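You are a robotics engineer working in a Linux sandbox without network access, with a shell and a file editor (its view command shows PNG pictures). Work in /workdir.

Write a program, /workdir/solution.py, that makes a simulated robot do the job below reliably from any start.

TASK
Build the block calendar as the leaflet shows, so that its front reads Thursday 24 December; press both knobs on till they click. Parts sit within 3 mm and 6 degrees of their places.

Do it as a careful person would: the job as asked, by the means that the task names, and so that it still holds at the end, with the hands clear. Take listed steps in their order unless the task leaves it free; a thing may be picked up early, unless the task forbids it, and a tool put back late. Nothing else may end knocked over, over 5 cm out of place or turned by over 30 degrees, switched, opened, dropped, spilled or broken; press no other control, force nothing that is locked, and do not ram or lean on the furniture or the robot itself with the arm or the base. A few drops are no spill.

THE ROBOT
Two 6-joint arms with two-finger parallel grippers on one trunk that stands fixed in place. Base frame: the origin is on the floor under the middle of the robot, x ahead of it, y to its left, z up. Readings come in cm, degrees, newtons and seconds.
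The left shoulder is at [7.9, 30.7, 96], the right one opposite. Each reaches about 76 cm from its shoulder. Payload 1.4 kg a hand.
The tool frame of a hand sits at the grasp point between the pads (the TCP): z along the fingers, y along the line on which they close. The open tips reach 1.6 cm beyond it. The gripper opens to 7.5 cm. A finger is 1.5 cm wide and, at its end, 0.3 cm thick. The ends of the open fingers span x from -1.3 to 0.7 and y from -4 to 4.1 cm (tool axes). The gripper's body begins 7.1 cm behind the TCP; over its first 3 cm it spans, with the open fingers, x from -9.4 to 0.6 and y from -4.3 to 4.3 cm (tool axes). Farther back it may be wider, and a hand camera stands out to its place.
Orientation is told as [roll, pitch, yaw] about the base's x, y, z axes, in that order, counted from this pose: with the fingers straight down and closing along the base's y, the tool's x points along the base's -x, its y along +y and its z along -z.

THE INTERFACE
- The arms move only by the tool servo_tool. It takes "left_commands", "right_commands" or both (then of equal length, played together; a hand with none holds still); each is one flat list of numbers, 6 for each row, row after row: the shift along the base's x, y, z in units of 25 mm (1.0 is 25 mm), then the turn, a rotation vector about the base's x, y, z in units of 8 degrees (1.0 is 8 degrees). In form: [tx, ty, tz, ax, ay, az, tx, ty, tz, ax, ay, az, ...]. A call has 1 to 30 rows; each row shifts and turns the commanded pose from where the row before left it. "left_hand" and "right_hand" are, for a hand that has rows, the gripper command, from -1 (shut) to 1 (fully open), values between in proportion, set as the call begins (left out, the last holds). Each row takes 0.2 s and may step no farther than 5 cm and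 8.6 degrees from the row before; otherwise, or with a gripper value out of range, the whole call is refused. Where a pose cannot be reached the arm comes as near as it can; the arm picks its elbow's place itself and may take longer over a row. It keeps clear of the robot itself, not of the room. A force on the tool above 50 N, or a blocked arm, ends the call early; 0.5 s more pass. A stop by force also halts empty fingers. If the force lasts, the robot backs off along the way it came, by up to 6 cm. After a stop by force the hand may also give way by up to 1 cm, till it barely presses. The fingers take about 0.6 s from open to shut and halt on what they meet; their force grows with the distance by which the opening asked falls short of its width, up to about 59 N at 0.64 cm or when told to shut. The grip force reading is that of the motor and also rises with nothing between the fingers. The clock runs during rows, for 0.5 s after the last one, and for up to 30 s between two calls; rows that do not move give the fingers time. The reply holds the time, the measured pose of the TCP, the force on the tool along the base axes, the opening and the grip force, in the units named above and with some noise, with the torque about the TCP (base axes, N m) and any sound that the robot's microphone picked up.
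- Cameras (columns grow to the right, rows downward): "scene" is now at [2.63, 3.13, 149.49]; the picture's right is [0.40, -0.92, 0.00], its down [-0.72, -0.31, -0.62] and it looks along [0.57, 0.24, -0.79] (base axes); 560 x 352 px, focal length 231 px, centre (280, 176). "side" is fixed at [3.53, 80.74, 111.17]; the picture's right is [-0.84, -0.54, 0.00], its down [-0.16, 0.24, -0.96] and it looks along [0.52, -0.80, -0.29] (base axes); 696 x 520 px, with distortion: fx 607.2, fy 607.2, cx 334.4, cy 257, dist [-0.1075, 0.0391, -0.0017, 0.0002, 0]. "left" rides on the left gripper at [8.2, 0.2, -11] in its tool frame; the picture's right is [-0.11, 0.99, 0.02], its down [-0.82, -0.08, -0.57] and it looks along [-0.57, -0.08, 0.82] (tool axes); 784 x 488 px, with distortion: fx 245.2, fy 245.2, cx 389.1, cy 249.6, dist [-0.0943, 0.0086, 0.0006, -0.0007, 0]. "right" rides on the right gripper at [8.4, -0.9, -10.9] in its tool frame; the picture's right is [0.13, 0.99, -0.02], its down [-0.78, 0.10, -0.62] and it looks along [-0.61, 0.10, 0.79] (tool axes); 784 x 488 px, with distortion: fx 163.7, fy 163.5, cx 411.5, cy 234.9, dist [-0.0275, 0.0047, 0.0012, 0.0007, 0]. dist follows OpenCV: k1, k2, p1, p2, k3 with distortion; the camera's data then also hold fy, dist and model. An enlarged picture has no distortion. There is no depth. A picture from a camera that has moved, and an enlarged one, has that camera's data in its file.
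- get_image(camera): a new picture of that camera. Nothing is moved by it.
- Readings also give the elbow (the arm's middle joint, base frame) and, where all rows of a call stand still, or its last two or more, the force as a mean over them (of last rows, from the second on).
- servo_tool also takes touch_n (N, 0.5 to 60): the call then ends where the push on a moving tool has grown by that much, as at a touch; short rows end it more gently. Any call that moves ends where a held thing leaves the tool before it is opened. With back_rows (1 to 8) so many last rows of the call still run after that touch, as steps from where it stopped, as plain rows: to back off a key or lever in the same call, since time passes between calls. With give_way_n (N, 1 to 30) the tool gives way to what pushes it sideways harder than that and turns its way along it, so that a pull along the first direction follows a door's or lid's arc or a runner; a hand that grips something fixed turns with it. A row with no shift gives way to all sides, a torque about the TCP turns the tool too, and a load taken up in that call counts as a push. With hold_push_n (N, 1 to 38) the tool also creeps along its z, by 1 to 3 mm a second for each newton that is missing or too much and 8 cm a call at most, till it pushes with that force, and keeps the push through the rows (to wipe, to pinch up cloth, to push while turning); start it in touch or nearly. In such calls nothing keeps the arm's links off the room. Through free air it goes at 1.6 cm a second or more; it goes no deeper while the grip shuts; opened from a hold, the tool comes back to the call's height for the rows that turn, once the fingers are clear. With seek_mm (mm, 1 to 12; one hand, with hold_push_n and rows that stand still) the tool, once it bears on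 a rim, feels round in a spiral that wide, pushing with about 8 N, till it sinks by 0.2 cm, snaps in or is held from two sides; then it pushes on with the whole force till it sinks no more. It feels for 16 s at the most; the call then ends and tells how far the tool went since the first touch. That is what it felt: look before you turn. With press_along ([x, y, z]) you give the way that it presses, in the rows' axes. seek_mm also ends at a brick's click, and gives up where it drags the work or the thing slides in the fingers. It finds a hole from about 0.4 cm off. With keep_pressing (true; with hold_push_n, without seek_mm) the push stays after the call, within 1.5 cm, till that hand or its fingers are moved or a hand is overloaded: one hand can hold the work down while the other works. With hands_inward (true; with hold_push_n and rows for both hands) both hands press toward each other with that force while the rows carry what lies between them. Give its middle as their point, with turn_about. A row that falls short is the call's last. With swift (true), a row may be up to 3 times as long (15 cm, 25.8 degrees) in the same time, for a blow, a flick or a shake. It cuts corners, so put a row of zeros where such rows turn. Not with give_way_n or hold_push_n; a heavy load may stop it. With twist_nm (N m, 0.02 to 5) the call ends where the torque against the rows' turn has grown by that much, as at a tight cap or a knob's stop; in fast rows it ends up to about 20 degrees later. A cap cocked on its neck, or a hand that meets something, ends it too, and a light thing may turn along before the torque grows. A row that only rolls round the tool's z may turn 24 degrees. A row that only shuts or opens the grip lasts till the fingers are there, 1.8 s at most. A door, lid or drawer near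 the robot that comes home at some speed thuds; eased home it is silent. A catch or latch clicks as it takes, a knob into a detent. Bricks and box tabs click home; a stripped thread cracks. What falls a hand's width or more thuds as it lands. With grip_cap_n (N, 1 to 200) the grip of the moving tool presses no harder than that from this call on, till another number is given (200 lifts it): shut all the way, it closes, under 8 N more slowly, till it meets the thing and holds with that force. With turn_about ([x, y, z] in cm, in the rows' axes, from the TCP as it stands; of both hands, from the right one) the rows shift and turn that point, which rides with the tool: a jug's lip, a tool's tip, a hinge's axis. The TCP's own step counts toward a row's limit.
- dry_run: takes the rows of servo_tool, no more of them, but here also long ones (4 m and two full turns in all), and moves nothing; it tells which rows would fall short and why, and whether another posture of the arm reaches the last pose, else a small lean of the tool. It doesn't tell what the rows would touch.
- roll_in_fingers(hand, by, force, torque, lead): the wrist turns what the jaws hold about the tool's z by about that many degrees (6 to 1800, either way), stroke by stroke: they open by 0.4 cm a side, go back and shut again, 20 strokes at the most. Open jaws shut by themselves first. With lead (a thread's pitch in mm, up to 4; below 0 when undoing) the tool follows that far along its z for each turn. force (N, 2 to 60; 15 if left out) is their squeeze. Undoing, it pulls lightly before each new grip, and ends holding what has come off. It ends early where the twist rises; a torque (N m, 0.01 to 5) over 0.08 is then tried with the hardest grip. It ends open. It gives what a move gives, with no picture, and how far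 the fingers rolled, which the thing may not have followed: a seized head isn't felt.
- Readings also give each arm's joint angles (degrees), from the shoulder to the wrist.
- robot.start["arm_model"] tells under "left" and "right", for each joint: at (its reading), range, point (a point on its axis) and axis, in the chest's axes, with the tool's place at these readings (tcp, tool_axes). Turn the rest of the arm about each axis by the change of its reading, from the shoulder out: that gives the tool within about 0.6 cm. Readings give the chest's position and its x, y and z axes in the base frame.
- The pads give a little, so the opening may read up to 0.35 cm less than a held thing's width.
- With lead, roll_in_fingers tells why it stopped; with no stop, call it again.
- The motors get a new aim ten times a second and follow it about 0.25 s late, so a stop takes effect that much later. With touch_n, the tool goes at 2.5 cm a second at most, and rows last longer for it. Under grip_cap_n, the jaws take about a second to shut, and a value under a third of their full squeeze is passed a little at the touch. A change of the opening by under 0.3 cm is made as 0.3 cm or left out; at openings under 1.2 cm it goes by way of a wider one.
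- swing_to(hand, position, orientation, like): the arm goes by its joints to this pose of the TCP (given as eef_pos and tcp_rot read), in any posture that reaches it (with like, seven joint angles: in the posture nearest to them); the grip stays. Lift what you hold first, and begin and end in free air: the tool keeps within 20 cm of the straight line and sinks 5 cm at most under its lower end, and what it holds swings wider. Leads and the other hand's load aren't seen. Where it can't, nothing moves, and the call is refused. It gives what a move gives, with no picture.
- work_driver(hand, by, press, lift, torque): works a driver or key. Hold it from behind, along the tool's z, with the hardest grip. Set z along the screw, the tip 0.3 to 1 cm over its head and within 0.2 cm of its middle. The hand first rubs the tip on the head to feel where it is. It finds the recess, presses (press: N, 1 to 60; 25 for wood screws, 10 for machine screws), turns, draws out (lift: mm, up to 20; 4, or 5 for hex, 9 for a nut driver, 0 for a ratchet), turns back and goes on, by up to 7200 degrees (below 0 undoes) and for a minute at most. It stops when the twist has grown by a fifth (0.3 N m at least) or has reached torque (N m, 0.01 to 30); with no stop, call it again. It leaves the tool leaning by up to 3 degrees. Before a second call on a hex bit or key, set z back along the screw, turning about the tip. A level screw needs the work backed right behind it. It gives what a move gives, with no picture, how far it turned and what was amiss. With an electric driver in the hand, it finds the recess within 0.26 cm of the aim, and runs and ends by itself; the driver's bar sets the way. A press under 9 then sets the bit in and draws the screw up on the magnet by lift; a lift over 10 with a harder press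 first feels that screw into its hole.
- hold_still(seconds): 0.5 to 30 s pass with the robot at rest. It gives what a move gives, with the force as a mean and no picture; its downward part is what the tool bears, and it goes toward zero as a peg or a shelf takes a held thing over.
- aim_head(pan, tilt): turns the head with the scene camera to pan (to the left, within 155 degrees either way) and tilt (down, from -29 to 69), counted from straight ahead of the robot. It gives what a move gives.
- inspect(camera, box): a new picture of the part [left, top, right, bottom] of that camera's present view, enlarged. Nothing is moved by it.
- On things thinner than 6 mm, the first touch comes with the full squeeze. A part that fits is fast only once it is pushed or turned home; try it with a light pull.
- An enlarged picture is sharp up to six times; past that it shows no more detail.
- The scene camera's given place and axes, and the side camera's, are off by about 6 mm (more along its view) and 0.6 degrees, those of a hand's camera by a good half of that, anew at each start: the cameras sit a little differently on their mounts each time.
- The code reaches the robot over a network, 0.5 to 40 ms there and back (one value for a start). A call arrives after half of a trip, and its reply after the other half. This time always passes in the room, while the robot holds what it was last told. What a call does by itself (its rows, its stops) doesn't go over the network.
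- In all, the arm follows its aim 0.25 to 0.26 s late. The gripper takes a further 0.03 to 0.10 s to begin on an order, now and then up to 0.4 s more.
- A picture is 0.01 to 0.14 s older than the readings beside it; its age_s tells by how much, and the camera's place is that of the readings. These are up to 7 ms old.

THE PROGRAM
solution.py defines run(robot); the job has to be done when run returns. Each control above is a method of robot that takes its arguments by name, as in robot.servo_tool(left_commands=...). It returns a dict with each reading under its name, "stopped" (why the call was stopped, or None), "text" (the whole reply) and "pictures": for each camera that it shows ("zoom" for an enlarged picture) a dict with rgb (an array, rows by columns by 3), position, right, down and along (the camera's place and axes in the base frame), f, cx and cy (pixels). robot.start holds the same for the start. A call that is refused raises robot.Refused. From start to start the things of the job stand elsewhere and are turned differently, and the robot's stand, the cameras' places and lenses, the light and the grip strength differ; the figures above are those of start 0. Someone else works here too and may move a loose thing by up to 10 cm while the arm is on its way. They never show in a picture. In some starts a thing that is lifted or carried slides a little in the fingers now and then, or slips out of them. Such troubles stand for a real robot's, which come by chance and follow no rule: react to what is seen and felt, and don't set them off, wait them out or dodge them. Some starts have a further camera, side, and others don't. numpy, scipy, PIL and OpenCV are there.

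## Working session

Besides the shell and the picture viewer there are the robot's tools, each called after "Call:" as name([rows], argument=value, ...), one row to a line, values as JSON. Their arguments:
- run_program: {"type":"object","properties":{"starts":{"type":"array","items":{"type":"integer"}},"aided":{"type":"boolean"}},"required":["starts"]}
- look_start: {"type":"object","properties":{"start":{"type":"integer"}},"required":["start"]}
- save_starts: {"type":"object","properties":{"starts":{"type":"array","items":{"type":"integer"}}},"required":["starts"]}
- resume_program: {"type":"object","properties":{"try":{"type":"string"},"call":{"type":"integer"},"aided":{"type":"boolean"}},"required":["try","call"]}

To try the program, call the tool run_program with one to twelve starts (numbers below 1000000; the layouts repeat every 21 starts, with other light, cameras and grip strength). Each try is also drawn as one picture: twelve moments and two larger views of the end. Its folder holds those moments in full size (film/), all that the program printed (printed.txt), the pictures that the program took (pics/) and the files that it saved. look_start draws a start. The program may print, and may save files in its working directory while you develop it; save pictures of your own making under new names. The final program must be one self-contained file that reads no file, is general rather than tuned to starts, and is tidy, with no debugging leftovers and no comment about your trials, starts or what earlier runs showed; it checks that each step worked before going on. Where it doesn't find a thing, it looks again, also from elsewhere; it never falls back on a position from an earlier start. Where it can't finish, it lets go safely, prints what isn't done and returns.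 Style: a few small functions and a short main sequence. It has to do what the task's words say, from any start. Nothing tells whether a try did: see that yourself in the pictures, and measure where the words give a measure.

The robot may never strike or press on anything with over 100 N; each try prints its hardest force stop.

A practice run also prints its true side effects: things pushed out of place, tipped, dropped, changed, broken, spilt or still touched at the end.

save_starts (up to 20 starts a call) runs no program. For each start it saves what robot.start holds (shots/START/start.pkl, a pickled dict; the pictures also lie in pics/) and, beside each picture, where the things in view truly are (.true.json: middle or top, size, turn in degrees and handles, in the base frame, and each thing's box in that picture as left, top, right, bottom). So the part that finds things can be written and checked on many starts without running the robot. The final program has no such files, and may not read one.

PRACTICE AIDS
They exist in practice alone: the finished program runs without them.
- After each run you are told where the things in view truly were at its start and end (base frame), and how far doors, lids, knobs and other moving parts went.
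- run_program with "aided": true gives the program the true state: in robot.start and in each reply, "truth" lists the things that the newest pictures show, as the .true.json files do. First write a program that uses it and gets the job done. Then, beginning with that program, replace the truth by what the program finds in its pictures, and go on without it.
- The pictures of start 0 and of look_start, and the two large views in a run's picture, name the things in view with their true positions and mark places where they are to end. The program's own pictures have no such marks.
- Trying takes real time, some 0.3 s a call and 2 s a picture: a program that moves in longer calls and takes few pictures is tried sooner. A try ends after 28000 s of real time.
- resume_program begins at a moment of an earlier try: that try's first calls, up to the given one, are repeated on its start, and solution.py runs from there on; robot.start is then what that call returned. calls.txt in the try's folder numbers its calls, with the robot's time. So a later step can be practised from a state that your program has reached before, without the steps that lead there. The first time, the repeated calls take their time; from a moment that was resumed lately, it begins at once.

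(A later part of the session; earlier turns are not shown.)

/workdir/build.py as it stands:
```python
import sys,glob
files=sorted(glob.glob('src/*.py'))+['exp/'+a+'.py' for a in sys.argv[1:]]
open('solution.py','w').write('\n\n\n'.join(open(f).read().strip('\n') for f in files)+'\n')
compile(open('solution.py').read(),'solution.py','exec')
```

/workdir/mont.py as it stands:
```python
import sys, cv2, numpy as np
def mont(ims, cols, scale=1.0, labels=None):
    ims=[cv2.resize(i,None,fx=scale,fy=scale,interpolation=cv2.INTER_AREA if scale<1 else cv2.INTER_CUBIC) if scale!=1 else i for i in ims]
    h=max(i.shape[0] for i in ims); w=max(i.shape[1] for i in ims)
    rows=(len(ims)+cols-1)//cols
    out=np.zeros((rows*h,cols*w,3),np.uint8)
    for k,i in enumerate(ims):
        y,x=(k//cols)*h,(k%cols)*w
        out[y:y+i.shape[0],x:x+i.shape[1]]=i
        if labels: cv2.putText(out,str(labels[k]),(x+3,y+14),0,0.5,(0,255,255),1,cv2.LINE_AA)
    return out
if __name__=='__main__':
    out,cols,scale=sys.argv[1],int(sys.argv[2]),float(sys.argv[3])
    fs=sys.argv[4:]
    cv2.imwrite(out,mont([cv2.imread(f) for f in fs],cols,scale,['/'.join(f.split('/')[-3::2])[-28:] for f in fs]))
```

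```bash
cd /workdir && cat src/k_act.py src/l_main.py exp/dev.py exp/fake.py exp/s1.py exp/p2.py
```

```text
# ---------------------------------------------------------------- handling

EMPTY = 0.6         # shut fingers that are nearer together than this hold nothing


def travel(bench, arm, T):
    arm.sweep(route(bench, arm, arm.joints(T)))


def park(bench, arms):
    for arm in arms:
        if np.abs(arm.q - PARKED).max() > rad(5):
            arm.sweep(route(bench, arm, PARKED))


def take_bearings(bench, arm):
    """Learns where the hand is from the nearest large parts."""
    marks = [part for part in bench.known() if part.carrier is None and part.shape.size.max() > 3]
    camera = inv(arm.camera(bench.belief.x))
    marks = [part for part in marks if unit((camera @ part.pose)[:3, 3])[2] > 0.7
             and not bench.screen(arm, part)((camera @ part.pose)[None, :3, 3] / bench.scale)[0]]
    if marks:
        bench.look(arm, sorted(marks, key=lambda part: norm((camera @ part.pose)[:3, 3]))[:3], 2.5)


def approach(bench, arm, T):
    """Brings the hand to this pose, with the other arm out of its way."""
    park(bench, [other for other in bench.arms if other is not arm])
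    travel(bench, arm, T)
    take_bearings(bench, arm)


def confirm(bench, arm, part, thought):
    """Sees with the hand's camera that the part still lies as it was thought to."""
    if not bench.look(arm, [part], 2.5):
        recognise(bench, arm, part, [thought[:3, 3]])
    if part.T is None or norm(gap(thought, part.pose) / scatter(3.5, 25)) > 1:
        raise Trouble(f"the {part.kind.name} does not lie as it did")


def nudge(bench, part):
    """Pushes a part that cannot be taken toward a handier place."""
    arm, start, end = plan_nudge(bench, part)
    planned, (start, end) = part.pose, inv(part.pose) @ [start, end]
    arm.grip(0)
    approach(bench, arm, above(part.pose @ start, HOVER))
    for height in (2.5, 0):
        confirm(bench, arm, part, planned)
        arm.glide(above(part.pose @ start, height), 0.3)
    start, end = part.pose @ [start, end]
    part.T = None
    for share in (0.3, 0.55, 0.8, 1):
        arm.glide(moved(start, share * gap(start, end)), 0.6, 0.4)
    arm.glide(above(moved(start, 0.7 * gap(start, end)), 0.3), 1)
    arm.glide(above(arm.pose, HOVER), 1)


def pick(bench, part, move):
    """Looks at the part from close by, takes it and lifts it."""
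    arm = move.arm
    arm.grip(wide(move.width))
    planned = part.pose
    approach(bench, arm, above(planned @ move.grip, HOVER))
    for height, within in ((2, 0.3), (0, 0.2)):
        confirm(bench, arm, part, planned)
        arm.glide(above(part.pose @ move.grip, height), within)
    if bench.look(arm, [part]) and norm(gap(planned, part.pose)[3:]) < rad(25):
        arm.glide(part.pose @ move.grip, 0.15)
    arm.grip(0)
    if abs(arm.opening + 0.15 - move.width) > 0.4:
        arm.grip(wide(move.width))
        raise Trouble(f"the fingers missed the {part.kind.name}")
    hold(arm, part, move.grip)
    lift, part.home = HOVER + (part.kind.entry if part.home else 0), None
    arm.glide(above(arm.pose, lift), 1, 0.6)
    check_hold(bench, arm)


def hold(arm, part, grip):
    """Notes that the fingers have shut on the part, which centres it and squares it between them."""
    T = inv(arm.pose) @ part.pose @ grip
    square = moved(T, np.append(-T[1, 3] * Y, np.cross(T[:3, 1], Y))) @ inv(grip)
    part.put(arm, lambda x: arm.place(x) @ square, scatter((0.12, 0.04, 0.12), (1.5, 3, 1.5)))
    arm.held = part


def check_hold(bench, arm):
    if arm.opening < EMPTY or not find_in_hand(bench, arm):
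        raise Trouble(f"the {arm.held.kind.name} does not sit in the hand as it did")


def let_go(bench, arm, carrier, expected, by):
    """Opens the fingers by so much and draws them away, level if one is under the part, which should then
    come to rest at the expected pose."""
    part, rolled = arm.held, abs(arm.pose[2, 1]) > 0.5
    drop, held = inv(part.pose) @ expected, inv(arm.pose) @ part.pose
    lean = norm(gap(part.pose, expected)[3:])
    arm.grip(arm.opening + (0.7 if rolled else by))
    part.put(carrier, lambda x: arm.place(x) @ held @ drop, scatter(0.2 + lean, 2 + 15 * lean))
    arm.held = None
    if carrier is None:
        bench.rest(part, expected)
    if rolled:
        arm.line(pose(-2.5 * unit(arm.pose[:3, 2] * (1, 1, 0)) - 0.25 * Z) @ arm.pose, 0.4)
    arm.glide(arm.pose @ pose(-2 * Z), 0.8, 0.4)
    arm.glide(above(arm.pose, HOVER - 1), 1)


def put_down(bench, arm, release, rest):
    """Sets the held part on the table and sees that it lies there."""
    part = arm.held
    approach(bench, arm, holding_at(arm, above(release, HOVER)))
    find_in_hand(bench, arm)
    release, rest = bench.grounded(part, release), bench.grounded(part, rest)
    arm.glide(holding_at(arm, above(release, 0.8)), 0.3)
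    arm.lower(holding_at(arm, release))
    let_go(bench, arm, None, rest, 1.4)
    if not bench.look(arm, [part], 2.5):
        recognise(bench, arm, part, [rest[:3, 3]])


def offset(bench, part, T):
    """How far the part's lower corners are from where they would be at this pose, sideways."""
    corners = part.shape.corners
    low = corners[:, 2] < corners[:, 2].min() + 0.1
    return norm((bench.corners(part) - bench.corners(part, T))[low, :2]).max()


def nearest_side(part, T, reference):
    """Of the poses that look the same as T, the one that is turned least from the reference."""
    sides = T @ spins(part.kind.symmetry if part.kind.symmetry < 3 else 720)
    return sides[norm(gap(reference, sides)[:, 3:]).argmin()]


def seat(bench, arm, home):
    """Brings the held part over its place, lines it up by sight and lowers it in."""
    part, kind = arm.held, arm.held.kind
    sides = spins(kind.symmetry)
    tools = holding_at(arm, pose(np.outer((0, kind.entry), Z))[:, None] @ seat_pose(bench, kind, home) @ sides)
    side = sides[strain(bench, Space(bench, bench.built()), tools, arm.opening)[bench.arms.index(arm)].max(0).argmin()]

    def goal(height):
        return above(seat_pose(bench, kind, home) @ side, height)

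    entry = kind.entry * bench.scale
    top = max(bench.corners(other)[:, 2].max() for other in bench.built())
    clear = max(top - bench.corners(part, goal(0))[:, 2].min(), entry) + 2.5
    travel(bench, arm, holding_at(arm, goal(clear)))
    line_up(bench, arm, lambda: goal(entry + 1.2), 0.3)
    snaps = arm.snaps
    for _ in range(4):
        line_up(bench, arm, lambda: goal(entry + 0.3), 0.09)
        short = arm.lower(holding_at(arm, goal(0)))
        if kind.name == "knob":
            arm.press(lambda: arm.snaps > snaps)
            break
        if short < 0.25:
            break
        arm.glide(holding_at(arm, goal(entry + 0.5)), 0.3, 0.5)
    part.home, part.clicked = home, arm.snaps > snaps
    let_go(bench, arm, bench.plinth, home_pose(bench, home) @ side, 0.5 if kind.home_lean else 0.9)
    bench.look(arm, bench.built(), 1)


def line_up(bench, arm, goal, within):
    """Moves the held part till the hand's camera sees it at its goal above the calendar."""
    part = arm.held
    for _ in range(5):
        seen = bench.look(arm, [part, *bench.built()], 1)
        if part not in seen or len(seen) < 2:
            raise Trouble(f"the {part.kind.name} and its place are not both in sight")
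        if offset(bench, part, goal()) < 1.4 * within and abs(gap(part.pose, goal())[2]) < 0.15 + within:
            return
        arm.glide(holding_at(arm, goal()), within, 0.6)


def in_place(bench, part):
    if part not in bench.built() or part.home is None:
        return False
    miss = gap(part.pose, nearest_side(part, home_pose(bench, part.home), part.pose))
    return norm(miss[:3]) < 0.25 and norm(miss[3:]) < rad(5)


# ---------------------------------------------------------------- the job

def survey(bench):
    """Checks the known parts from above, looks for the missing ones and maps the other things."""
    park(bench, bench.arms)
    if bench.built() and not bench.look(bench.head, bench.built()):
        bench.plinth.T = None
    for part in bench.known():
        if part not in bench.built() and not bench.look(bench.head, [part]):
            part.T = None
    top = TopView(bench)
    missing = sorted((part for part in bench.parts if part.T is None), key=lambda part: -part.shape.size.prod())
    if any([recognise(bench, bench.head, part, top.candidates(part.kind)) for part in missing]):
        top = TopView(bench)
    bench.clutter = top.clutter()
    bench.bare = top.top & (bench.clutter == 0)
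    return top


def peer(bench, point):
    """Brings a hand's camera over the point. Gives that arm."""
    tools = tools_at(point, 7)
    a, tool = least(strain(bench, Space(bench), tools, 6.0), "no hand can look there")
    bench.arms[a].grip(7.5)
    approach(bench, bench.arms[a], tools[tool])
    return bench.arms[a]


def locate(bench, part):
    """Surveys the table. A knob's ends are told apart from close by, and a missing part is sought from the hands."""
    bare = survey(bench).bare
    if part.T is not None and part.kind.name == "knob" and part.carrier is None:
        recognise(bench, peer(bench, part.pose[:3, 3]), part, [part.pose[:3, 3]], 2)
    lookouts = [above(other.pose, 8)[:3, 3] + 8 * X for other in bench.built()[:1]]
    lookouts += [np.array([x, y, bench.table + 8]) for x, y in ((28, 18), (28, -18), (46, 32), (46, -32))]
    for point in lookouts:
        if part.T is None:
            with contextlib.suppress(Trouble):
                arm = peer(bench, point)
                recognise(bench, arm, part, hidden_candidates(bench, arm, part.kind, bare))
    if part.T is None or bench.plinth.T is None:
        raise Trouble(f"the {(part if part.T is None else bench.plinth).kind.name} is nowhere to be seen")


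def handle(bench, part):
    """Takes the part one move further. Tells whether it is where it belongs."""
    taken = [other.home for other in bench.built() if other is not part]
    home = next((home for home in part.kind.homes if home not in taken), None)
    move = plan_part(bench, part, home) if home else plan_plinth(bench)
    if move is None:
        nudge(bench, part)
        return False
    if move.arm:
        pick(bench, part, move)
        if move.release is None:
            seat(bench, move.arm, home)
        else:
            put_down(bench, move.arm, move.release, move.rest)
    return in_place(bench, part) if home else part.T is not None


def free_hands(bench):
    """Lifts the hands clear and puts down what they still hold."""
    for arm in bench.arms:
        bench.belief.loosen(arm.zeros, PLAY)
        arm.note(bench.robot.hold_still(seconds=1))
        if arm.held and arm.opening < EMPTY:
            arm.held.T = arm.held.carrier = arm.held = None
        if arm.pose[2, 3] < bench.table + 14:
            with contextlib.suppress(Trouble):
                arm.glide(above(arm.pose, HOVER), 2)
        if arm.held:
            rest = plan_setting_aside(bench, arm)
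            put_down(bench, arm, rest, rest)


def install(bench, part):
    """Brings the part to its place, looking afresh whenever a step has failed. Tells whether that has worked."""
    sure, troubled = False, False
    for _ in range(12):
        try:
            if troubled:
                free_hands(bench)
            if not sure or part.T is None:
                locate(bench, part)
            sure, troubled = True, False
            if handle(bench, part):
                return True
        except Trouble as trouble:
            print(f"{part.kind.name}: {trouble}")
            sure, troubled = False, True
    return False


def run(robot):
    bench = Bench(robot)
    for arm in bench.arms:
        bench.look_at_fingers(arm)
        arm.sweep([np.append(arm.q[0], PARKED[1:]), PARKED])
    all(install(bench, part) for part in bench.parts)
    free_hands(bench)
    survey(bench)
    undone = [part.kind.name for part in bench.parts[1:] if not in_place(bench, part)]
    print(f"Not done: {', '.join(undone)}." if undone else "The calendar reads Thursday 24 December.")
# ---- development hooks
import time, pickle, traceback
np.set_printoptions(precision=2, suppress=True, linewidth=200)
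DBG = dict(n=0, img=None, t0=time.time())
def _flush():
    if DBG['img'] is not None: cv2.imwrite(f"v{DBG['n']:04d}.jpg", DBG['img'], [cv2.IMWRITE_JPEG_QUALITY, 88]); DBG['img'] = None
_snap = Bench.snap
def snap(self, eye, *a, **k):
    _flush(); v = _snap(self, eye, *a, **k); DBG['n'] = self.robot.calls
    DBG['img'] = (255*(v.rgb[..., ::-1]/255)**.75).astype(np.uint8); return v
Bench.snap = snap
_fit = fit_shape
def fit_shape(view, shape, prior, spread, hidden):
    f = _fit(view, shape, prior, spread, hidden); DBG['fit'] = f, prior, hidden; return f
def _dots(view, shape, T, hidden, col):
    o = Outline(view, shape, T, hidden)
    for u in view.pixels(apply(T, o.points)): cv2.circle(DBG['img'], tuple(int(round(a*8)) for a in u), 5, col, -1, cv2.LINE_AA, 3)
_measure = Bench.measure
def measure(self, eye, view, part):
    prior, rates = self.sighting(eye, part); P = self.belief.spread.copy()
    r = _measure(self, eye, view, part); f, prior, hidden = DBG['fit']
    if f is not None:
        b = Belief(); b.spread = P; chi = b.weigh(rates, *weigh_fit(f, prior, view, part.shape))[2]; g = gap(prior, f.T)
        if DBG['img'] is not None:
            _dots(view, part.shape, f.T, hidden, (0, 255, 0) if r else (0, 0, 255))
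            if not r: _dots(view, part.shape, prior, hidden, (255, 0, 0))
        print(f"      v{DBG['n']} {eye.name[0]} {part.kind.name:11s} {r} m{f.match:.2f} sh{f.share:.2f} chi{chi:.0f}", g[:3], np.degrees(g[3:]).round(1))
    return r
Bench.measure = measure
class Counted:
    def __init__(self, robot): self.r = robot; self.calls = 0; self.start = robot.start; self.Refused = robot.Refused
    def __getattr__(self, name):
        def call(**k):
            self.calls += 1; r = getattr(self.r, name)(**k)
            if r.get('stopped') or 'heard' in r['text']: print('  !!', self.calls, name, r.get('stopped'), [l for l in r['text'].split('\n') if not l.startswith(('left', 'right', 'chest', 'head', 'time'))])
            return r
        return call
def _wrap(name):
    f = globals().get(name)
    if f is None: return
    def g(bench, *a, **k):
        t = time.time(); tag = [x.kind.name if isinstance(x, Part) else x.name for x in a if isinstance(x, (Part, Arm, Kind))]
        if not name.startswith('plan'): print(f"> {name} {tag} call {bench.robot.calls} t={t-DBG['t0']:.0f}")
        r = f(bench, *a, **k)
        if name.startswith('plan'):
            part = a[0] if a else bench.plinth
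            if r is None or r.arm is None: print(f"> {name} {tag} -> {r and 'stay'}")
            else: print(f"> {name} {tag} {time.time()-t:.1f}s at", part.pose[:3, 3], 'up', part.pose[2, :3], r.arm.name, 'q', np.degrees(r.arm.chain.inverse(part.pose @ r.grip)[0]).round(), 'tilt', np.degrees(np.arccos(-(part.pose @ r.grip)[2, 2])).round(),
                        *(('home',) if r.release is None else ('to', r.release[:2, 3], 'up', r.release[2, :3], 'yaw', np.degrees(np.arctan2(r.rest[1, 0], r.rest[0, 0])).round(), 'tilt', np.degrees(np.arccos(-(r.release @ r.grip)[2, 2])).round())))
        return r
    globals()[name] = g
for _n in 'plan_part plan_plinth pick put_down seat survey nudge peer free_hands'.split(): _wrap(_n)
_in_place = in_place
def in_place(bench, part):
    r = _in_place(bench, part)
    if part in bench.built() and part.home:
        miss = gap(nearest_side(part, home_pose(bench, part.home), part.pose), part.pose); R = bench.plinth.pose[:3, :3]
        print('   in place?', r, part.kind.name, miss[:3] @ R, np.degrees(miss[3:] @ R).round(1))
    return r
_offset = offset
def offset(bench, part, T):
    r = _offset(bench, part, T); print('    offset', round(r, 2), gap(part.pose, T)[:3]); return r
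_recognise = recognise
def recognise(bench, eye, part, points, *a):
    r = _recognise(bench, eye, part, points, *a)
    print('    recognise', eye.name[0], part.kind.name, len(points), *((part.pose[:3, 3], 'up', part.pose[2, :3]) if r else ('NOT FOUND',))); return r
_lower = Arm.lower
def lower(self, T):
    c = self.robot.calls; h = _lower(self, T); print(f'   lower {h:.2f} in {self.robot.calls-c} calls', gap(T, self.pose)[:2]); return h
Arm.lower = lower
_run = run
def run(robot):
    import sys
    out = sys.stdout; sys.stdout = open('log.txt', 'w', buffering=1)
    try: _run(Counted(robot))
    except Exception: traceback.print_exc(file=sys.stdout); print('CRASH')
    _flush(); print(f"real time {time.time()-DBG['t0']:.0f}"); sys.stdout = out
    print(''.join(l for l in open('log.txt') if not l.startswith(('>', '   ')))[-600:])
_send = Arm.send
def send(self, aims, **o):
    try: _send(self, aims, **o)
    finally:
        with open('moves.txt', 'a') as f: print(self.robot.calls, self.name[0], len(aims), 'p', self.pose[:3, 3], 'F', self.force.round(1), 'lead', np.degrees(aims[-1]-self.q).round(1), 'w', self.opening, file=f)
Arm.send = send
_let_go = let_go
def let_go(bench, arm, *a):
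    print('   in hand', (inv(arm.pose) @ arm.held.pose)[:3, 3], 'low', round(bench.corners(arm.held)[:, 2].min()-bench.table, 2)); _let_go(bench, arm, *a)
"""Offline bench from the true places: python3 -i exp/fake.py ; b=bench_of(7)"""
import glob,json,pickle,time,sys
exec('\n\n'.join(open(f).read() for f in sorted(glob.glob('/workdir/src/*.py'))))
np.set_printoptions(precision=2, suppress=True, linewidth=200)
NAMES={'plinth':'calendar plinth','post':'side post','red cube':'red number cube','green cube':'green number cube','weekday bar':'weekday bar','rail':'top rail','knob':'red knob','month bar':'month bar'}
class Fake:
    def __init__(s,n): s.start=pickle.load(open(f'/workdir/shots/{n}/start.pkl','rb'))
    def aim_head(s,**k): pass
    def hold_still(s,**k): pass
    def get_image(s,camera): return s.start
def things_of(n):
    things=list(pickle.load(open(f'/workdir/data/s{n%21}.pkl','rb'))['truth'])
    for f in glob.glob(f'/workdir/shots/{n%21}/pics/*.true.json'):
        for t in json.load(open(f))['things']:
            if not any(t['name']==o['name'] and (norm(np.subtract(t['centre'],o['centre']))<2 or t['name'] not in('side post','red knob')) for o in things): things.append(t)
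    return things
def bench_of(n):
    b=Bench(Fake(n)); things=things_of(n)
    pl=[t for t in things if t['name']=='calendar plinth'][0]
    b.belief.x[b.sizes]=pl['foot_top_z'][0],pl['size'][0]/14.04
    left=list(things)
    for part in b.parts:
        for t in left:
            if t['name']==NAMES[part.kind.name]:
                left.remove(t); T=pose(t['centre'],rad(t['yaw'])*Z)
                if t['tilt']>45: T=T@ON_END[1] if 'knob' in t['name'] else T@FACE_UP
                part.T=b.grounded(part,T); break
    b.bare[50:]=True
    for t in left:
        if 'centre' not in t or 'size' not in t: continue
        sz=t['size'] if t['name']!='post holder' else [11,5.5,5]
        b.clutter=np.maximum(b.clutter,footprint(apply(pose(t['centre'],rad(t['yaw'])*Z),box(*sz).corners))*(t['foot_top_z'][1]-t['foot_top_z'][0]))
    for a in b.arms: a.q=PARKED.copy()
    b.left=left
    return b
def show(b,part,r):
    if r is None or r.arm is None: return r and 'stay'
    tl=lambda T: int(np.degrees(np.arccos(min(1,-T[2,2]))))
    s=f"{r.arm.name[0]}{tl(part.pose@r.grip)}"
    return s+('>H' if r.release is None else f">{r.release[0,3]:.0f},{r.release[1,3]:.0f}/{tl(r.release@r.grip)}")
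def survey_bench(n):
    b=bench_of(n); d=b.data=pickle.load(open(f'/workdir/data/s{n}.pkl','rb')); b.head.T=camera_pose(d['full']); b.head.lens=d['full']
    b.views=[View(p) for p in [d['full']]+d['tiles']]; return b
exec(open('/workdir/exp/fake.py').read())
def offline(n):
    b=survey_bench(n); close=[View(p) for _,p in b.data['close']]; b.true=[p.T for p in b.parts]; b.tt=b.table,b.scale
    for p in b.parts: p.T=None
    b.belief.x[b.sizes]=74,.97
    def snap(eye,pts,finest=50):
        c=apply(inv(b.head.camera(b.belief.x)),pts.mean(0)[None])
        off=lambda v:np.abs(v.pixels(c)[0]/v.size-.5).max()
        v=min(close,key=off)
        return v if finest>10 and off(v)<.3 else min(b.views[1:],key=off)
    b.snap=snap; return b
if __name__=='__main__':
  ims=[]; C=collections.defaultdict(list); P=collections.defaultdict(list)
  _rec=recognise; _fit=Bench.fit; M=[]
  def fit(s,*a):
    f=_fit(s,*a); M.append(f.match if f else 0); return f
  Bench.fit=fit
  def recognise(b,eye,part,point,reach=3.):
    M.clear(); r=_rec(b,eye,part,point,reach); L.append(f"{part.kind.name[:2]}{'' if r else '!'}{int(100*max(M,default=0))}"); return r
  for n in map(int,sys.argv[1:]) if sys.argv[1:] else range(20):
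    b=offline(n); t=time.time(); L=[]; top=survey(b); bad=[]
    for p in b.parts:
        if p.T is None: bad.append(p.kind.name+' missing'); continue
        ts=[T for T,o in zip(b.true,b.parts) if o.kind is p.kind and T is not None]
        T=min(ts,key=lambda T:norm(T[:3,3]-p.pose[:3,3])); g=min((gap(T@s,p.pose) for s in spins(p.kind.symmetry)),key=lambda g:norm(g[3:]))
        if norm(g[:2])>2.5 or (norm(g[3:])>.1 and p.kind.name!='knob') or (p.kind.name=='knob' and abs(p.pose[2,2])>.5): bad.append((p.kind.name,g[:2].round(1),np.degrees(g[3:]).round()))
        v=b.snap(b.head,b.corners(p)); C[p.kind.name].append(colour_seen(v,p.shape,b.sighting(b.head,p)[0]))
        if p.shape.lettering: sc=np.sort(read_print(v,p.shape.lettering,b.fit(b.head,v,p).T,b.screen(b.head,p))); P[p.kind.name].append((sc[-1],sc[-1]-sc[-2]))
    print(n,f'{time.time()-t:.0f}s',' '.join(L),'|',np.subtract((b.table,b.scale),b.tt),bad,flush=True)
    im=np.clip(200*np.exp(top.colours@np.float32([(0,0,1),(1,0,0),(1,1,1)])),0,255)*np.where(b.bare,1,.6)[...,None]; im[b.clutter>0]=.4*im[b.clutter>0]+.6*cv2.applyColorMap(np.uint8(b.clutter*8),cv2.COLORMAP_JET)[b.clutter>0]
    ims.append(np.uint8(im[:30:-1,-15:15:-1]))
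    pickle.dump((b.clutter,b.bare,b.belief.x[b.sizes],[None if p.T is None else p.pose for p in b.parts]),open(f'data/m{n}.pkl','wb'))
  for k,v in C.items(): print(k,np.median(v,0),np.min(v,0),np.max(v,0),*([np.min(P[k],0),np.median(P[k],0)] if k in P else []))
  while len(ims)%4: ims.append(0*ims[0])
  cv2.imwrite('tmp/a.png',np.vstack([np.hstack(ims[k:k+4]) for k in range(0,len(ims),4)]))
exec(open('/workdir/exp/fake.py').read())
for n in map(int,sys.argv[1:]) if sys.argv[1:] else range(20):
    b=bench_of(n); b.clutter,b.bare,sz,Ts=pickle.load(open(f'data/m{n}.pkl','rb')); b.belief.x[b.sizes]=sz; t=time.time(); out=[]
    for p,T in zip(b.parts,Ts): p.T=T
    def nud(p):
        try: a,s,e=plan_nudge(b,p); return f"NUDGE{a.name[0]}{(e-s)[:2,3].round()}"
        except Trouble: return 'STUCK'
    r=plan_plinth(b); out.append(show(b,b.plinth,r) or nud(b.plinth))
    if r and r.arm: b.plinth.T=r.rest
    if r is None: b.plinth.T=b.grounded(b.plinth,pose((33,0,0),-rad(90)*Z))
    for p in b.parts[1:]:
        h=[h for h in p.kind.homes if h not in [o.home for o in b.parts]][0]
        if p.T is not None: out.append(p.kind.name[:2]+':'+(show(b,p,plan_part(b,p,h)) or nud(p)))
        p.home=h; p.carrier=b.plinth; p.T=pose(np.multiply(h,b.scale))
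    print(n,f'{time.time()-t:.0f}s',' '.join(out),flush=True)
```

```bash
cd /workdir && python3 build.py dev && wc -l solution.py && nproc && free -g | head -2
```

```text
1807 solution.py
2
               total        used        free      shared  buff/cache   available
Mem:               3           0           3           0           0           3
```

Call:
run_program(starts=[14,7])

```text
start 14: the program ran to its end; ended at 698 s after 715 calls; force stops 0; side effects: none; picture: runs/025_start14/film.png
truly, at the start (base frame, cm): calendar plinth middle [49.6, 16.4, 76.1], turned -116.0 degrees; red number cube middle [48.1, 44.3, 76.9], turned -79.0 degrees; green number cube middle [47.4, 3.8, 76.9], turned -5.0 degrees; weekday bar middle [35.9, 19.4, 75.8], turned -130.0 degrees; month bar middle [42.6, -6.4, 75.8], turned -105.0 degrees; side post middle [42.8, 35.0, 78.7], turned 109.0 degrees; side post middle [59.1, 0.1, 78.7], turned -111.0 degrees; top rail middle [57.4, -11.5, 75.5], turned -35.0 degrees; red knob middle [30.7, -9.4, 75.6], turned -50.0 degrees; red knob middle [36.9, -24.4, 75.6], turned -156.0 degrees; post holder middle [54.4, 35.0, 77.4], turned -135.0 degrees
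truly, at the end (base frame, cm): calendar plinth middle [31.1, 5.5, 76.1], turned -45.0 degrees; red number cube middle [30.6, 8.0, 79.1], turned -45.0 degrees; green number cube middle [33.7, 4.9, 79.1], turned -46.0 degrees; weekday bar middle [29.2, 3.6, 76.2], turned -45.0 degrees; month bar middle [32.2, 6.5, 83.8], turned -45.0 degrees; side post middle [28.4, 10.2, 79.9], turned 135.0 degrees; side post middle [35.9, 2.6, 79.9], turned -45.0 degrees; top rail middle [32.2, 6.5, 82.3], turned 135.0 degrees; red knob middle [35.9, 2.6, 83.8], turned -136.0 degrees; red knob middle [28.4, 10.2, 83.8], turned -32.0 degrees
  !! 548 servo_tool None ['heard: snap']
  !! 627 servo_tool None ['heard: snap']
The calendar reads Thursday 24 December.
real time 754

start 7: the program ran to its end; ended at 783 s after 807 calls; force stops 0; side effects: none; picture: runs/025_start7/film.png
truly, at the start (base frame, cm): calendar plinth middle [57.7, 18.1, 74.9], turned -106.0 degrees; red number cube middle [49.8, 2.6, 75.6], turned -96.0 degrees; green number cube middle [48.2, 25.4, 75.6], turned -1.0 degrees; weekday bar middle [36.0, 39.9, 74.6], turned -160.0 degrees; month bar middle [38.9, 3.0, 74.6], turned -137.0 degrees; side post middle [46.3, 31.4, 77.3], turned -179.0 degrees; side post middle [42.8, 17.6, 77.3], turned 122.0 degrees; top rail middle [54.5, -10.1, 74.3], turned 161.0 degrees; red knob middle [44.7, -12.1, 74.4], turned 3.0 degrees; red knob middle [58.3, 28.0, 74.4], turned -1.0 degrees; post holder middle [57.9, 44.4, 74.6], turned -96.0 degrees
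truly, at the end (base frame, cm): calendar plinth middle [28.0, -0.3, 74.9], turned 89.0 degrees; red number cube middle [26.7, -2.3, 77.7], turned 89.0 degrees; green number cube middle [26.7, 1.7, 77.7], turned 89.0 degrees; weekday bar middle [30.5, -0.3, 75.0], turned 89.0 degrees; month bar middle [26.7, -0.3, 82.1], turned 89.0 degrees; side post middle [26.6, -5.3, 78.4], turned 89.0 degrees; side post middle [26.8, 4.8, 78.4], turned 89.0 degrees; top rail middle [26.7, -0.2, 80.7], turned -91.0 degrees; red knob middle [26.6, -5.3, 82.1], turned -147.0 degrees; red knob middle [26.8, 4.8, 82.1], turned 113.0 degrees
  !! 582 servo_tool None ['heard: snap']
knob: the fingers missed the knob
  !! 718 servo_tool None ['heard: snap']
The calendar reads Thursday 24 December.
real time 831
```

View /workdir/runs/025_start14/film.png

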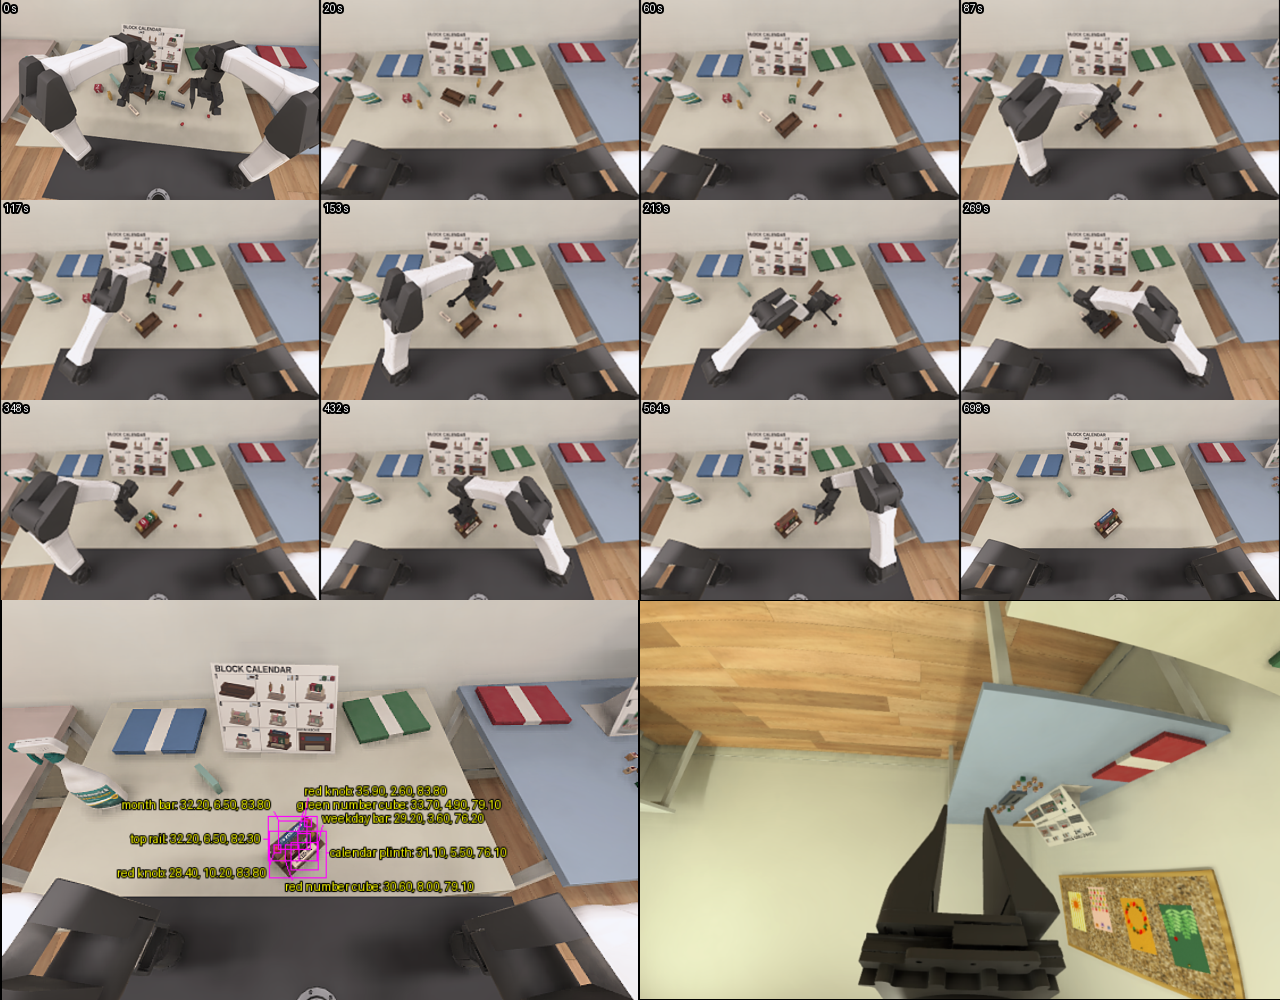

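```bash
cd /workdir && cp -r src src_025 && grep -v '^      v' runs/025_start7/log.txt | cut -c1-200
```

```text
> survey [] call 7 t=10
    recognise s plinth 5 [57.74 19.23 74.63] up [-0.  0.  1.]
    recognise s rail 5 [54.4  -9.07 74.11] up [-0. -0.  1.]
    recognise s red cube 3 [49.61  3.5  75.37] up [-0. -1.  0.]
    recognise s green cube 6 [47.94 26.33 75.36] up [0. 0. 1.]
    recognise s post 6 [45.95 32.25 77.05] up [0. 0. 1.]
    recognise s post 6 [42.48 18.39 77.04] up [ 0. -0.  1.]
    recognise s weekday bar 6 [35.49 40.62 74.31] up [-0. -0.  1.]
    recognise s month bar 3 [38.71  3.72 74.31] up [ 0. -1. -0.]
    recognise s knob 3 [ 44.65 -11.38  74.17] up [ 1.  0. -0.]
    recognise s knob 2 [58.01 28.91 74.17] up [ 1.  0. -0.]
> plan_plinth [] -> None
> nudge ['plinth'] call 34 t=28
> survey [] call 48 t=49
    recognise s plinth 1 [54.18 12.21 74.66] up [-0.  0.  1.]
> plan_plinth [] 1.3s at [54.18 12.21 74.66] up [-0.  0.  1.] left q [ 26.  69.  45.  63. 112.  83.] tilt 23.0 to [27.8 -0.2] up [0. 0. 1.] yaw 90.0 tilt 23.0
> pick ['plinth'] call 76 t=68
> put_down ['left'] call 96 t=89
   lower 0.02 in 5 calls [ 0.09 -0.22]
   in hand [-2.31  1.28  2.44] low 0.04
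> survey [] call 110 t=111
> plan_part ['post'] 0.5s at [46.13 31.34 77.43] up [0. 0. 1.] left q [-2. 41. 92. 39. 90. -1.] tilt 8.0 home
> pick ['post'] call 130 t=123
> seat ['left'] call 147 t=140
    offset 0.28 [-0.23 -0.16 -1.43]
    offset 0.29 [-0.11 -0.25 -0.07]
    offset 0.29 [-0.12 -0.25 -0.96]
    offset 0.06 [-0.06  0.04 -0.05]
   lower -0.02 in 7 calls [-0.08  0.06]
   in hand [0.07 0.01 1.43] low 1.29
   in place? True post [ 0.04 -0.05  0.03] [ 0.1  0.5 -0. ]
> survey [] call 165 t=161
> plan_part ['post'] 0.5s at [42.67 17.73 77.15] up [ 0. -0.  1.] left q [ 22.  44.  89.  47.  90. -36.] tilt 0.0 home
> pick ['post'] call 184 t=174
> seat ['left'] call 200 t=191
    offset 0.25 [-0.22  0.07 -7.52]
    offset 0.18 [-0.05 -0.13  0.11]
    offset 0.11 [-0.11 -0.03 -0.82]
    offset 0.16 [ 0.09 -0.11  0.1 ]
    offset 0.04 [ 0.02 -0.03  0.1 ]
   lower -0.03 in 8 calls [-0.11  0.06]
   in hand [0.15 0.01 1.43] low 1.09
   in place? True post [ 0.05 -0.02  0.05] [-0.   0.4  0. ]
> survey [] call 224 t=217
> plan_part ['red cube'] 4.4s at [49.71  2.68 75.41] up [-0. -1.  0.] right q [ 32.  60.  64.  37.  67. -48.] tilt 30.0 to [47.8 13.8] up [ 0.   -0.45  0.89] yaw -120.0 tilt 67.0
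> pick ['red cube'] call 242 t=233
> put_down ['right'] call 257 t=251
   lower 0.50 in 5 calls [ 0.34 -0.03]
   in hand [-0.01 -0.01  1.99] low 0.59
> plan_part ['red cube'] 0.5s at [47.3  13.92 75.47] up [ 0. -0.  1.] left q [15. 49. 83. 48. 90. 90.] tilt 0.0 home
> pick ['red cube'] call 271 t=267
> seat ['left'] call 286 t=286
    offset 0.18 [ 0.01  0.12 -7.76]
    offset 0.09 [ 0.02 -0.04  0.02]
    offset 0.09 [ 0.02 -0.04 -0.87]
    offset 0.08 [-0.04 -0.06  0.05]
   lower -0.03 in 6 calls [0.12 0.04]
   in hand [0.05 0.01 2.06] low 2.16
   in place? True red cube [ 0.01 -0.03  0.05] [0.2 0.1 0.1]
> survey [] call 306 t=310
> plan_part ['green cube'] 4.7s at [47.79 25.65 75.44] up [0. 0. 1.] left q [ 12.  46.  88.  46.  90. -79.] tilt 0.0 to [36.2 22.2] up [0. 0. 1.] yaw 120.0 tilt 0.0
> pick ['green cube'] call 323 t=326
> put_down ['left'] call 337 t=343
   lower -0.07 in 5 calls [ 0.02 -0.04]
   in hand [ 0.04 -0.01  1.97] low -0.03
> plan_part ['green cube'] 0.5s at [36.22 22.22 75.43] up [0. 0. 1.] left q [ 20.  32. 114.  34.  90. -40.] tilt 0.0 home
> pick ['green cube'] call 350 t=359
> seat ['left'] call 362 t=369
    offset 0.08 [ 0.01 -0.07 -4.05]
    offset 0.08 [-0.07  0.02  0.25]
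    offset 0.09 [ 0.02  0.08 -0.64]
    offset 0.07 [ 0.06  0.04 -0.  ]
   lower 0.01 in 14 calls [0.03 0.01]
   in hand [0.06 0.02 2.03] low 2.16
   in place? True green cube [-0.07 -0.01 -0.  ] [ 0.2  0.3 -0. ]
> survey [] call 387 t=392
> plan_part ['weekday bar'] 0.4s at [35.43 40.12 74.39] up [ 0. -0.  1.] left q [-19.  35. 112.  33.  90.   1.] tilt 0.0 home
> pick ['weekday bar'] call 403 t=402
> seat ['left'] call 415 t=412
    offset 0.2 [-0.15 -0.12 -9.  ]
    offset 0.27 [-0.2  -0.17 -0.24]
    offset 0.28 [-0.2  -0.18 -1.16]
    offset 0.04 [-0.03 -0.01  0.05]
   lower -0.10 in 6 calls [ 0.01 -0.  ]
   in hand [0.09 0.   1.83] low 0.43
   in place? True weekday bar [ 0.03 -0.08  0.  ] [ 0.2 -0.4 -0. ]
> survey [] call 433 t=433
> plan_part ['rail'] 0.5s at [54.15 -9.77 74.13] up [-0.  0.  1.] right q [ 23.  67.  52.  50. 100.  41.] tilt 15.0 home
> pick ['rail'] call 448 t=442
> seat ['right'] call 462 t=455
    offset 0.22 [-0.12  0.15 -1.71]
    offset 0.12 [ 0.09 -0.03  0.06]
    offset 0.12 [ 0.1  -0.03 -0.85]
    offset 0.03 [0.   0.02 0.09]
   lower -0.01 in 9 calls [ 0.01 -0.03]
   in hand [ 0.22 -0.01  1.3 ] low 6.4
   in place? True rail [-0.03 -0.03  0.12] [ 0.3  0.3 -0. ]
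> survey [] call 483 t=475
> peer [] call 497 t=483
    recognise r knob 1 [ 44.28 -11.78  74.24] up [ 1.   -0.01 -0.  ]
> plan_part ['knob'] 1.1s at [ 44.28 -11.78  74.24] up [ 1.   -0.01 -0.  ] right q [ 31.  50.  86.  44.  90. -72.] tilt 0.0 to [ 32.6 -14.2] up [ 1. -0.  0.] yaw 149.0 tilt 0.0
> pick ['knob'] call 501 t=490
> put_down ['right'] call 513 t=502
   lower -0.12 in 6 calls [-0.1  0. ]
   in hand [ 0.03 -0.01  1.13] low -0.04
> plan_part ['knob'] 1.1s at [ 32.66 -14.16  74.24] up [ 1. -0. -0.] right q [  8.  44. 114.  34.  62.  65.] tilt 30.0 to [ 38.6 -10.2] up [ 0.26 -0.    0.97] yaw -150.0 tilt 45.0
> pick ['knob'] call 527 t=522
> put_down ['right'] call 539 t=535
   lower -0.02 in 4 calls [0.41 0.06]
   in hand [0.1  0.   1.24] low 0.08
> plan_part ['knob'] 0.6s at [ 38.72 -10.32  74.39] up [-0.  0.  1.] right q [31. 48. 89. 43. 90.  1.] tilt 0.0 home
> pick ['knob'] call 551 t=553
> seat ['right'] call 563 t=566
    offset 0.03 [ 0.03  0.01 -2.25]
    offset 0.17 [0.14 0.08 0.02]
    offset 0.18 [ 0.14  0.07 -0.87]
    offset 0.06 [-0.03  0.05  0.  ]
   lower 0.16 in 6 calls [0.04 0.  ]
  !! 582 servo_tool None ['heard: snap']
   in hand [0.11 0.   1.17] low 7.62
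   in place? True knob [ 0.02 -0.06  0.04] [0.1 0.2 0. ]
> survey [] call 587 t=600
> peer [] call 599 t=607
    recognise l knob 1 [57.49 28.15 74.2 ] up [ 1.   -0.   -0.01]
> plan_part ['knob'] 1.3s at [57.49 28.15 74.2 ] up [ 1.   -0.   -0.01] left q [  3.  45. 109. -19.  93.   3.] tilt 45.0 to [33.4 13.8] up [0.26 0.   0.97] yaw 30.0 tilt 30.0
> pick ['knob'] call 603 t=614
> put_down ['left'] call 617 t=625
   lower 0.13 in 4 calls [0.09 0.03]
   in hand [ 0.07 -0.    1.2 ] low 0.19
> plan_part ['knob'] 0.6s at [32.26 13.73 74.38] up [ 0.01 -0.    1.  ] left q [ 32.  36. 113.  31.  91.   2.] tilt 1.0 home
> pick ['knob'] call 629 t=641
knob: the fingers missed the knob
> free_hands [] call 639 t=652
> survey [] call 642 t=654
> peer [] call 655 t=664
    recognise l knob 1 [32.37 13.73 74.21] up [1.   0.   0.01]
> plan_part ['knob'] 1.2s at [32.37 13.73 74.21] up [1.   0.   0.01] left q [18. 57. 86. 62. 74. 31.] tilt 29.0 to [40.6 14.6] up [ 0.26 -0.    0.97] yaw 150.0 tilt 45.0
> pick ['knob'] call 660 t=673
> put_down ['left'] call 674 t=686
   lower -0.09 in 5 calls [ 0.27 -0.05]
   in hand [0.21 0.   1.24] low -0.02
> plan_part ['knob'] 0.5s at [40.64 14.79 74.4 ] up [0. 0. 1.] left q [24. 48. 90. 42. 90. -5.] tilt 0.0 home
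> pick ['knob'] call 688 t=700
> seat ['left'] call 701 t=712
    offset 0.23 [-0.15 -0.16 -2.58]
    offset 0.02 [-0.02  0.02 -0.1 ]
    offset 0.02 [-0.03  0.02 -1.01]
    offset 0.04 [ 0.03 -0.02  0.07]
   lower 0.16 in 6 calls [-0.01  0.04]
  !! 718 servo_tool None ['heard: snap']
   in hand [0.05 0.   1.04] low 7.59
   in place? True knob [ 0.   -0.09  0.04] [ 0.1 -0.2 -0.1]
> survey [] call 723 t=746
> plan_part ['month bar'] 1.6s at [38.48  3.31 74.35] up [-0. -1. -0.] left q [33. 48. 88. 44. 90. 77.] tilt 0.0 to [34.2 17.4] up [ 0.   -0.47  0.88] yaw 180.0 tilt 62.0
> pick ['month bar'] call 735 t=756
> put_down ['left'] call 748 t=771
   lower 0.02 in 5 calls [-0.06 -0.15]
   in hand [0.04 0.01 1.82] low 0.12
> plan_part ['month bar'] 0.5s at [34.15 17.8  74.35] up [-0.  0.  1.] left q [ 20.  34. 114.  32.  90.  22.] tilt 0.0 home
> pick ['month bar'] call 763 t=788
> seat ['left'] call 777 t=800
    offset 0.12 [-0.11 -0.03 -3.06]
    offset 0.1 [-0.05 -0.07 -0.03]
    offset 0.11 [-0.05 -0.08 -0.95]
    offset 0.02 [0.   0.02 0.  ]
   lower 0.11 in 4 calls [0.03 0.03]
   in hand [0.15 0.01 1.78] low 7.66
   in place? True month bar [-0.01 -0.02  0.11] [-0.4 -0.6  0.1]
> free_hands [] call 794 t=822
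> survey [] call 796 t=823
   in place? True post [-0.   -0.03  0.03] [-0.2 -0.1  0.1]
   in place? True post [ 0.   -0.03  0.02] [-0.3  0.2 -0.1]
   in place? True red cube [-0.06  0.02 -0.03] [-0.2  0.   0.1]
   in place? True green cube [-0.06 -0.01 -0.07] [-0.4  0.1  0. ]
   in place? True weekday bar [-0.02 -0.01 -0.12] [0.2 0.  0. ]
   in place? True rail [-0.01  0.01  0.07] [-1.7 -0.3  0.1]
   in place? True knob [-0.02 -0.03  0.08] [ 0.4 -0.2  0.1]
   in place? True knob [ 0.04 -0.05  0.13] [0.3 0.4 0. ]
   in place? True month bar [-0.02 -0.01  0.07] [-0.4 -0.5  0.1]
The calendar reads Thursday 24 December.
real time 831
```

```bash
cd /workdir && rm -f tmp/*.png && ls runs/025_start14/pics | tail -14 && tail -45 runs/025_start14/log.txt | head -24 | cut -c1-150 && du -sh runs/025_start14 && df -h /workdir | tail -1
```

```text
754_zoom.json
754_zoom.png
755_zoom.json
755_zoom.png
756_zoom.json
756_zoom.png
757_zoom.json
757_zoom.png
758_zoom.json
758_zoom.png
759_zoom.json
759_zoom.png
760_zoom.json
760_zoom.png
      v689 r month bar   True m0.90 sh0.66 chi0 [-0.04 -0.   -0.05] [ 0.3 -0.3 -0.2]
      v689 r weekday bar True m0.97 sh0.36 chi0 [ 0.   -0.03  0.01] [ 0.4  0.1 -0.1]
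      v689 r post        True m0.97 sh0.20 chi0 [ 0.03 -0.    0.02] [-0.   0.2  0.1]
      v689 r knob        True m0.91 sh0.90 chi0 [ 0.01 -0.02 -0.02] [-0.  -0.1  0.1]
    offset 0.04 [ 0.03  0.01 -0.8 ]
      v692 r plinth      True m0.74 sh0.26 chi1 [ 0.08 -0.08 -0.05] [-0.1 -0.1  0.1]
      v692 r rail        True m0.86 sh0.51 chi1 [-0.   -0.04 -0.04] [ 0.5 -0.  -0.2]
      v692 r month bar   True m0.88 sh0.66 chi0 [-0.03 -0.   -0.02] [-0.  -0.3 -0.1]
      v692 r weekday bar True m0.96 sh0.35 chi0 [ 0.01 -0.05  0.01] [ 0.8  0.3 -0.3]
      v692 r post        True m0.99 sh0.20 chi0 [ 0.05 -0.01  0.06] [0.2 0.1 0.1]
      v692 r knob        True m0.94 sh0.90 chi1 [ 0.02 -0.05  0.  ] [-0.5 -0.1  0.1]
    offset 0.08 [-0.   -0.07 -0.13]
   lower -0.01 in 6 calls [ 0.06 -0.02]
   in hand [0.17 0.   1.73] low 8.02
      v702 r plinth      True m0.94 sh0.36 chi1 [ 0.   -0.18 -0.09] [ 0.  -0.1  0.2]
      v702 r rail        True m0.82 sh0.72 chi1 [ 0.03  0.02 -0.09] [ 0.5 -0.8 -0.4]
      v702 r weekday bar True m0.98 sh0.60 chi0 [-0.02 -0.01  0.03] [-0.2 -0.3 -0.3]
      v702 r month bar   True m0.96 sh0.93 chi1 [-0.15 -0.08 -0.04] [ 0.4 -0.4 -0.2]
      v702 r post        True m0.99 sh0.16 chi0 [-0.01  0.   -0.01] [-0.  -0.1 -0.2]
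      v702 r knob        True m0.94 sh0.55 chi0 [-0.01 -0.05  0.04] [0.2 0.2 0.2]
      v702 r knob        True m0.94 sh1.00 chi0 [-0.02  0.   -0.05] [ 0.4 -0.3 -0.2]
   in place? True month bar [ 0.01  0.13 -0.01] [ 0.3 -0.3 -0.1]
> free_hands [] call 702 t=743
> survey [] call 704 t=745
134M	runs/025_start14
/dev/vda        252G  3.4G   78G   5% /
```

```bash
cd /workdir && rm -f tmp/*.png && python3 mont.py tmp/a.png 2 0.9 runs/025_start14/pics/751_zoom.png runs/025_start14/pics/752_zoom.png && ls tmp runs | tail -8
```

```text
[ WARN:0@0.007] global loadsave.cpp:275 findDecoder imread_('runs/025_start14/pics/751_zoom.png'): can't open/read file: check file path/integrity
Traceback (most recent call last):
  File "/workdir/mont.py", line 15, in <module>
    cv2.imwrite(out,mont([cv2.imread(f) for f in fs],cols,scale,['/'.join(f.split('/')[-3::2])[-28:] for f in fs]))
                    ~~~~^^^^^^^^^^^^^^^^^^^^^^^^^^^^^^^^^^^^^^^^^^^^^^^^^^^^^^^^^^^^^^^^^^^^^^^^^^^^^^^^^^^^^^^^^^
  File "/workdir/mont.py", line 3, in mont
    ims=[cv2.resize(i,None,fx=scale,fy=scale,interpolation=cv2.INTER_AREA if scale<1 else cv2.INTER_CUBIC) if scale!=1 else i for i in ims]
         ~~~~~~~~~~^^^^^^^^^^^^^^^^^^^^^^^^^^^^^^^^^^^^^^^^^^^^^^^^^^^^^^^^^^^^^^^^^^^^^^^^^^^^^^^^^^^^^^^
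cv2.error: OpenCV(4.12.0) /io/opencv/modules/imgproc/src/resize.cpp:4208: error: (-215:Assertion failed) !ssize.empty() in function 'resize'
```

```bash
cd /workdir && ls runs/025_start14/pics/*.png | tail -13 && ls runs/025_start14/v*.jpg | tail -11
```

```text
runs/025_start14/pics/733_zoom.png
runs/025_start14/pics/734_zoom.png
runs/025_start14/pics/737_zoom.png
runs/025_start14/pics/747_zoom.png
runs/025_start14/pics/752_zoom.png
runs/025_start14/pics/753_zoom.png
runs/025_start14/pics/754_zoom.png
runs/025_start14/pics/755_zoom.png
runs/025_start14/pics/756_zoom.png
runs/025_start14/pics/757_zoom.png
runs/025_start14/pics/758_zoom.png
runs/025_start14/pics/759_zoom.png
runs/025_start14/pics/760_zoom.png
runs/025_start14/v0692.jpg
runs/025_start14/v0702.jpg
runs/025_start14/v0707.jpg
runs/025_start14/v0708.jpg
runs/025_start14/v0709.jpg
runs/025_start14/v0710.jpg
runs/025_start14/v0711.jpg
runs/025_start14/v0712.jpg
runs/025_start14/v0713.jpg
runs/025_start14/v0714.jpg
runs/025_start14/v0715.jpg
```

```bash
cd /workdir && rm -f tmp/*.png && python3 mont.py tmp/a.png 2 1 runs/025_start14/pics/752_zoom.png runs/025_start14/pics/747_zoom.png && ls tmp
```

```text
a.png
a.txt
b.txt
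fits.pkl
fits2.pkl
p2a.txt
p2b.txt
```

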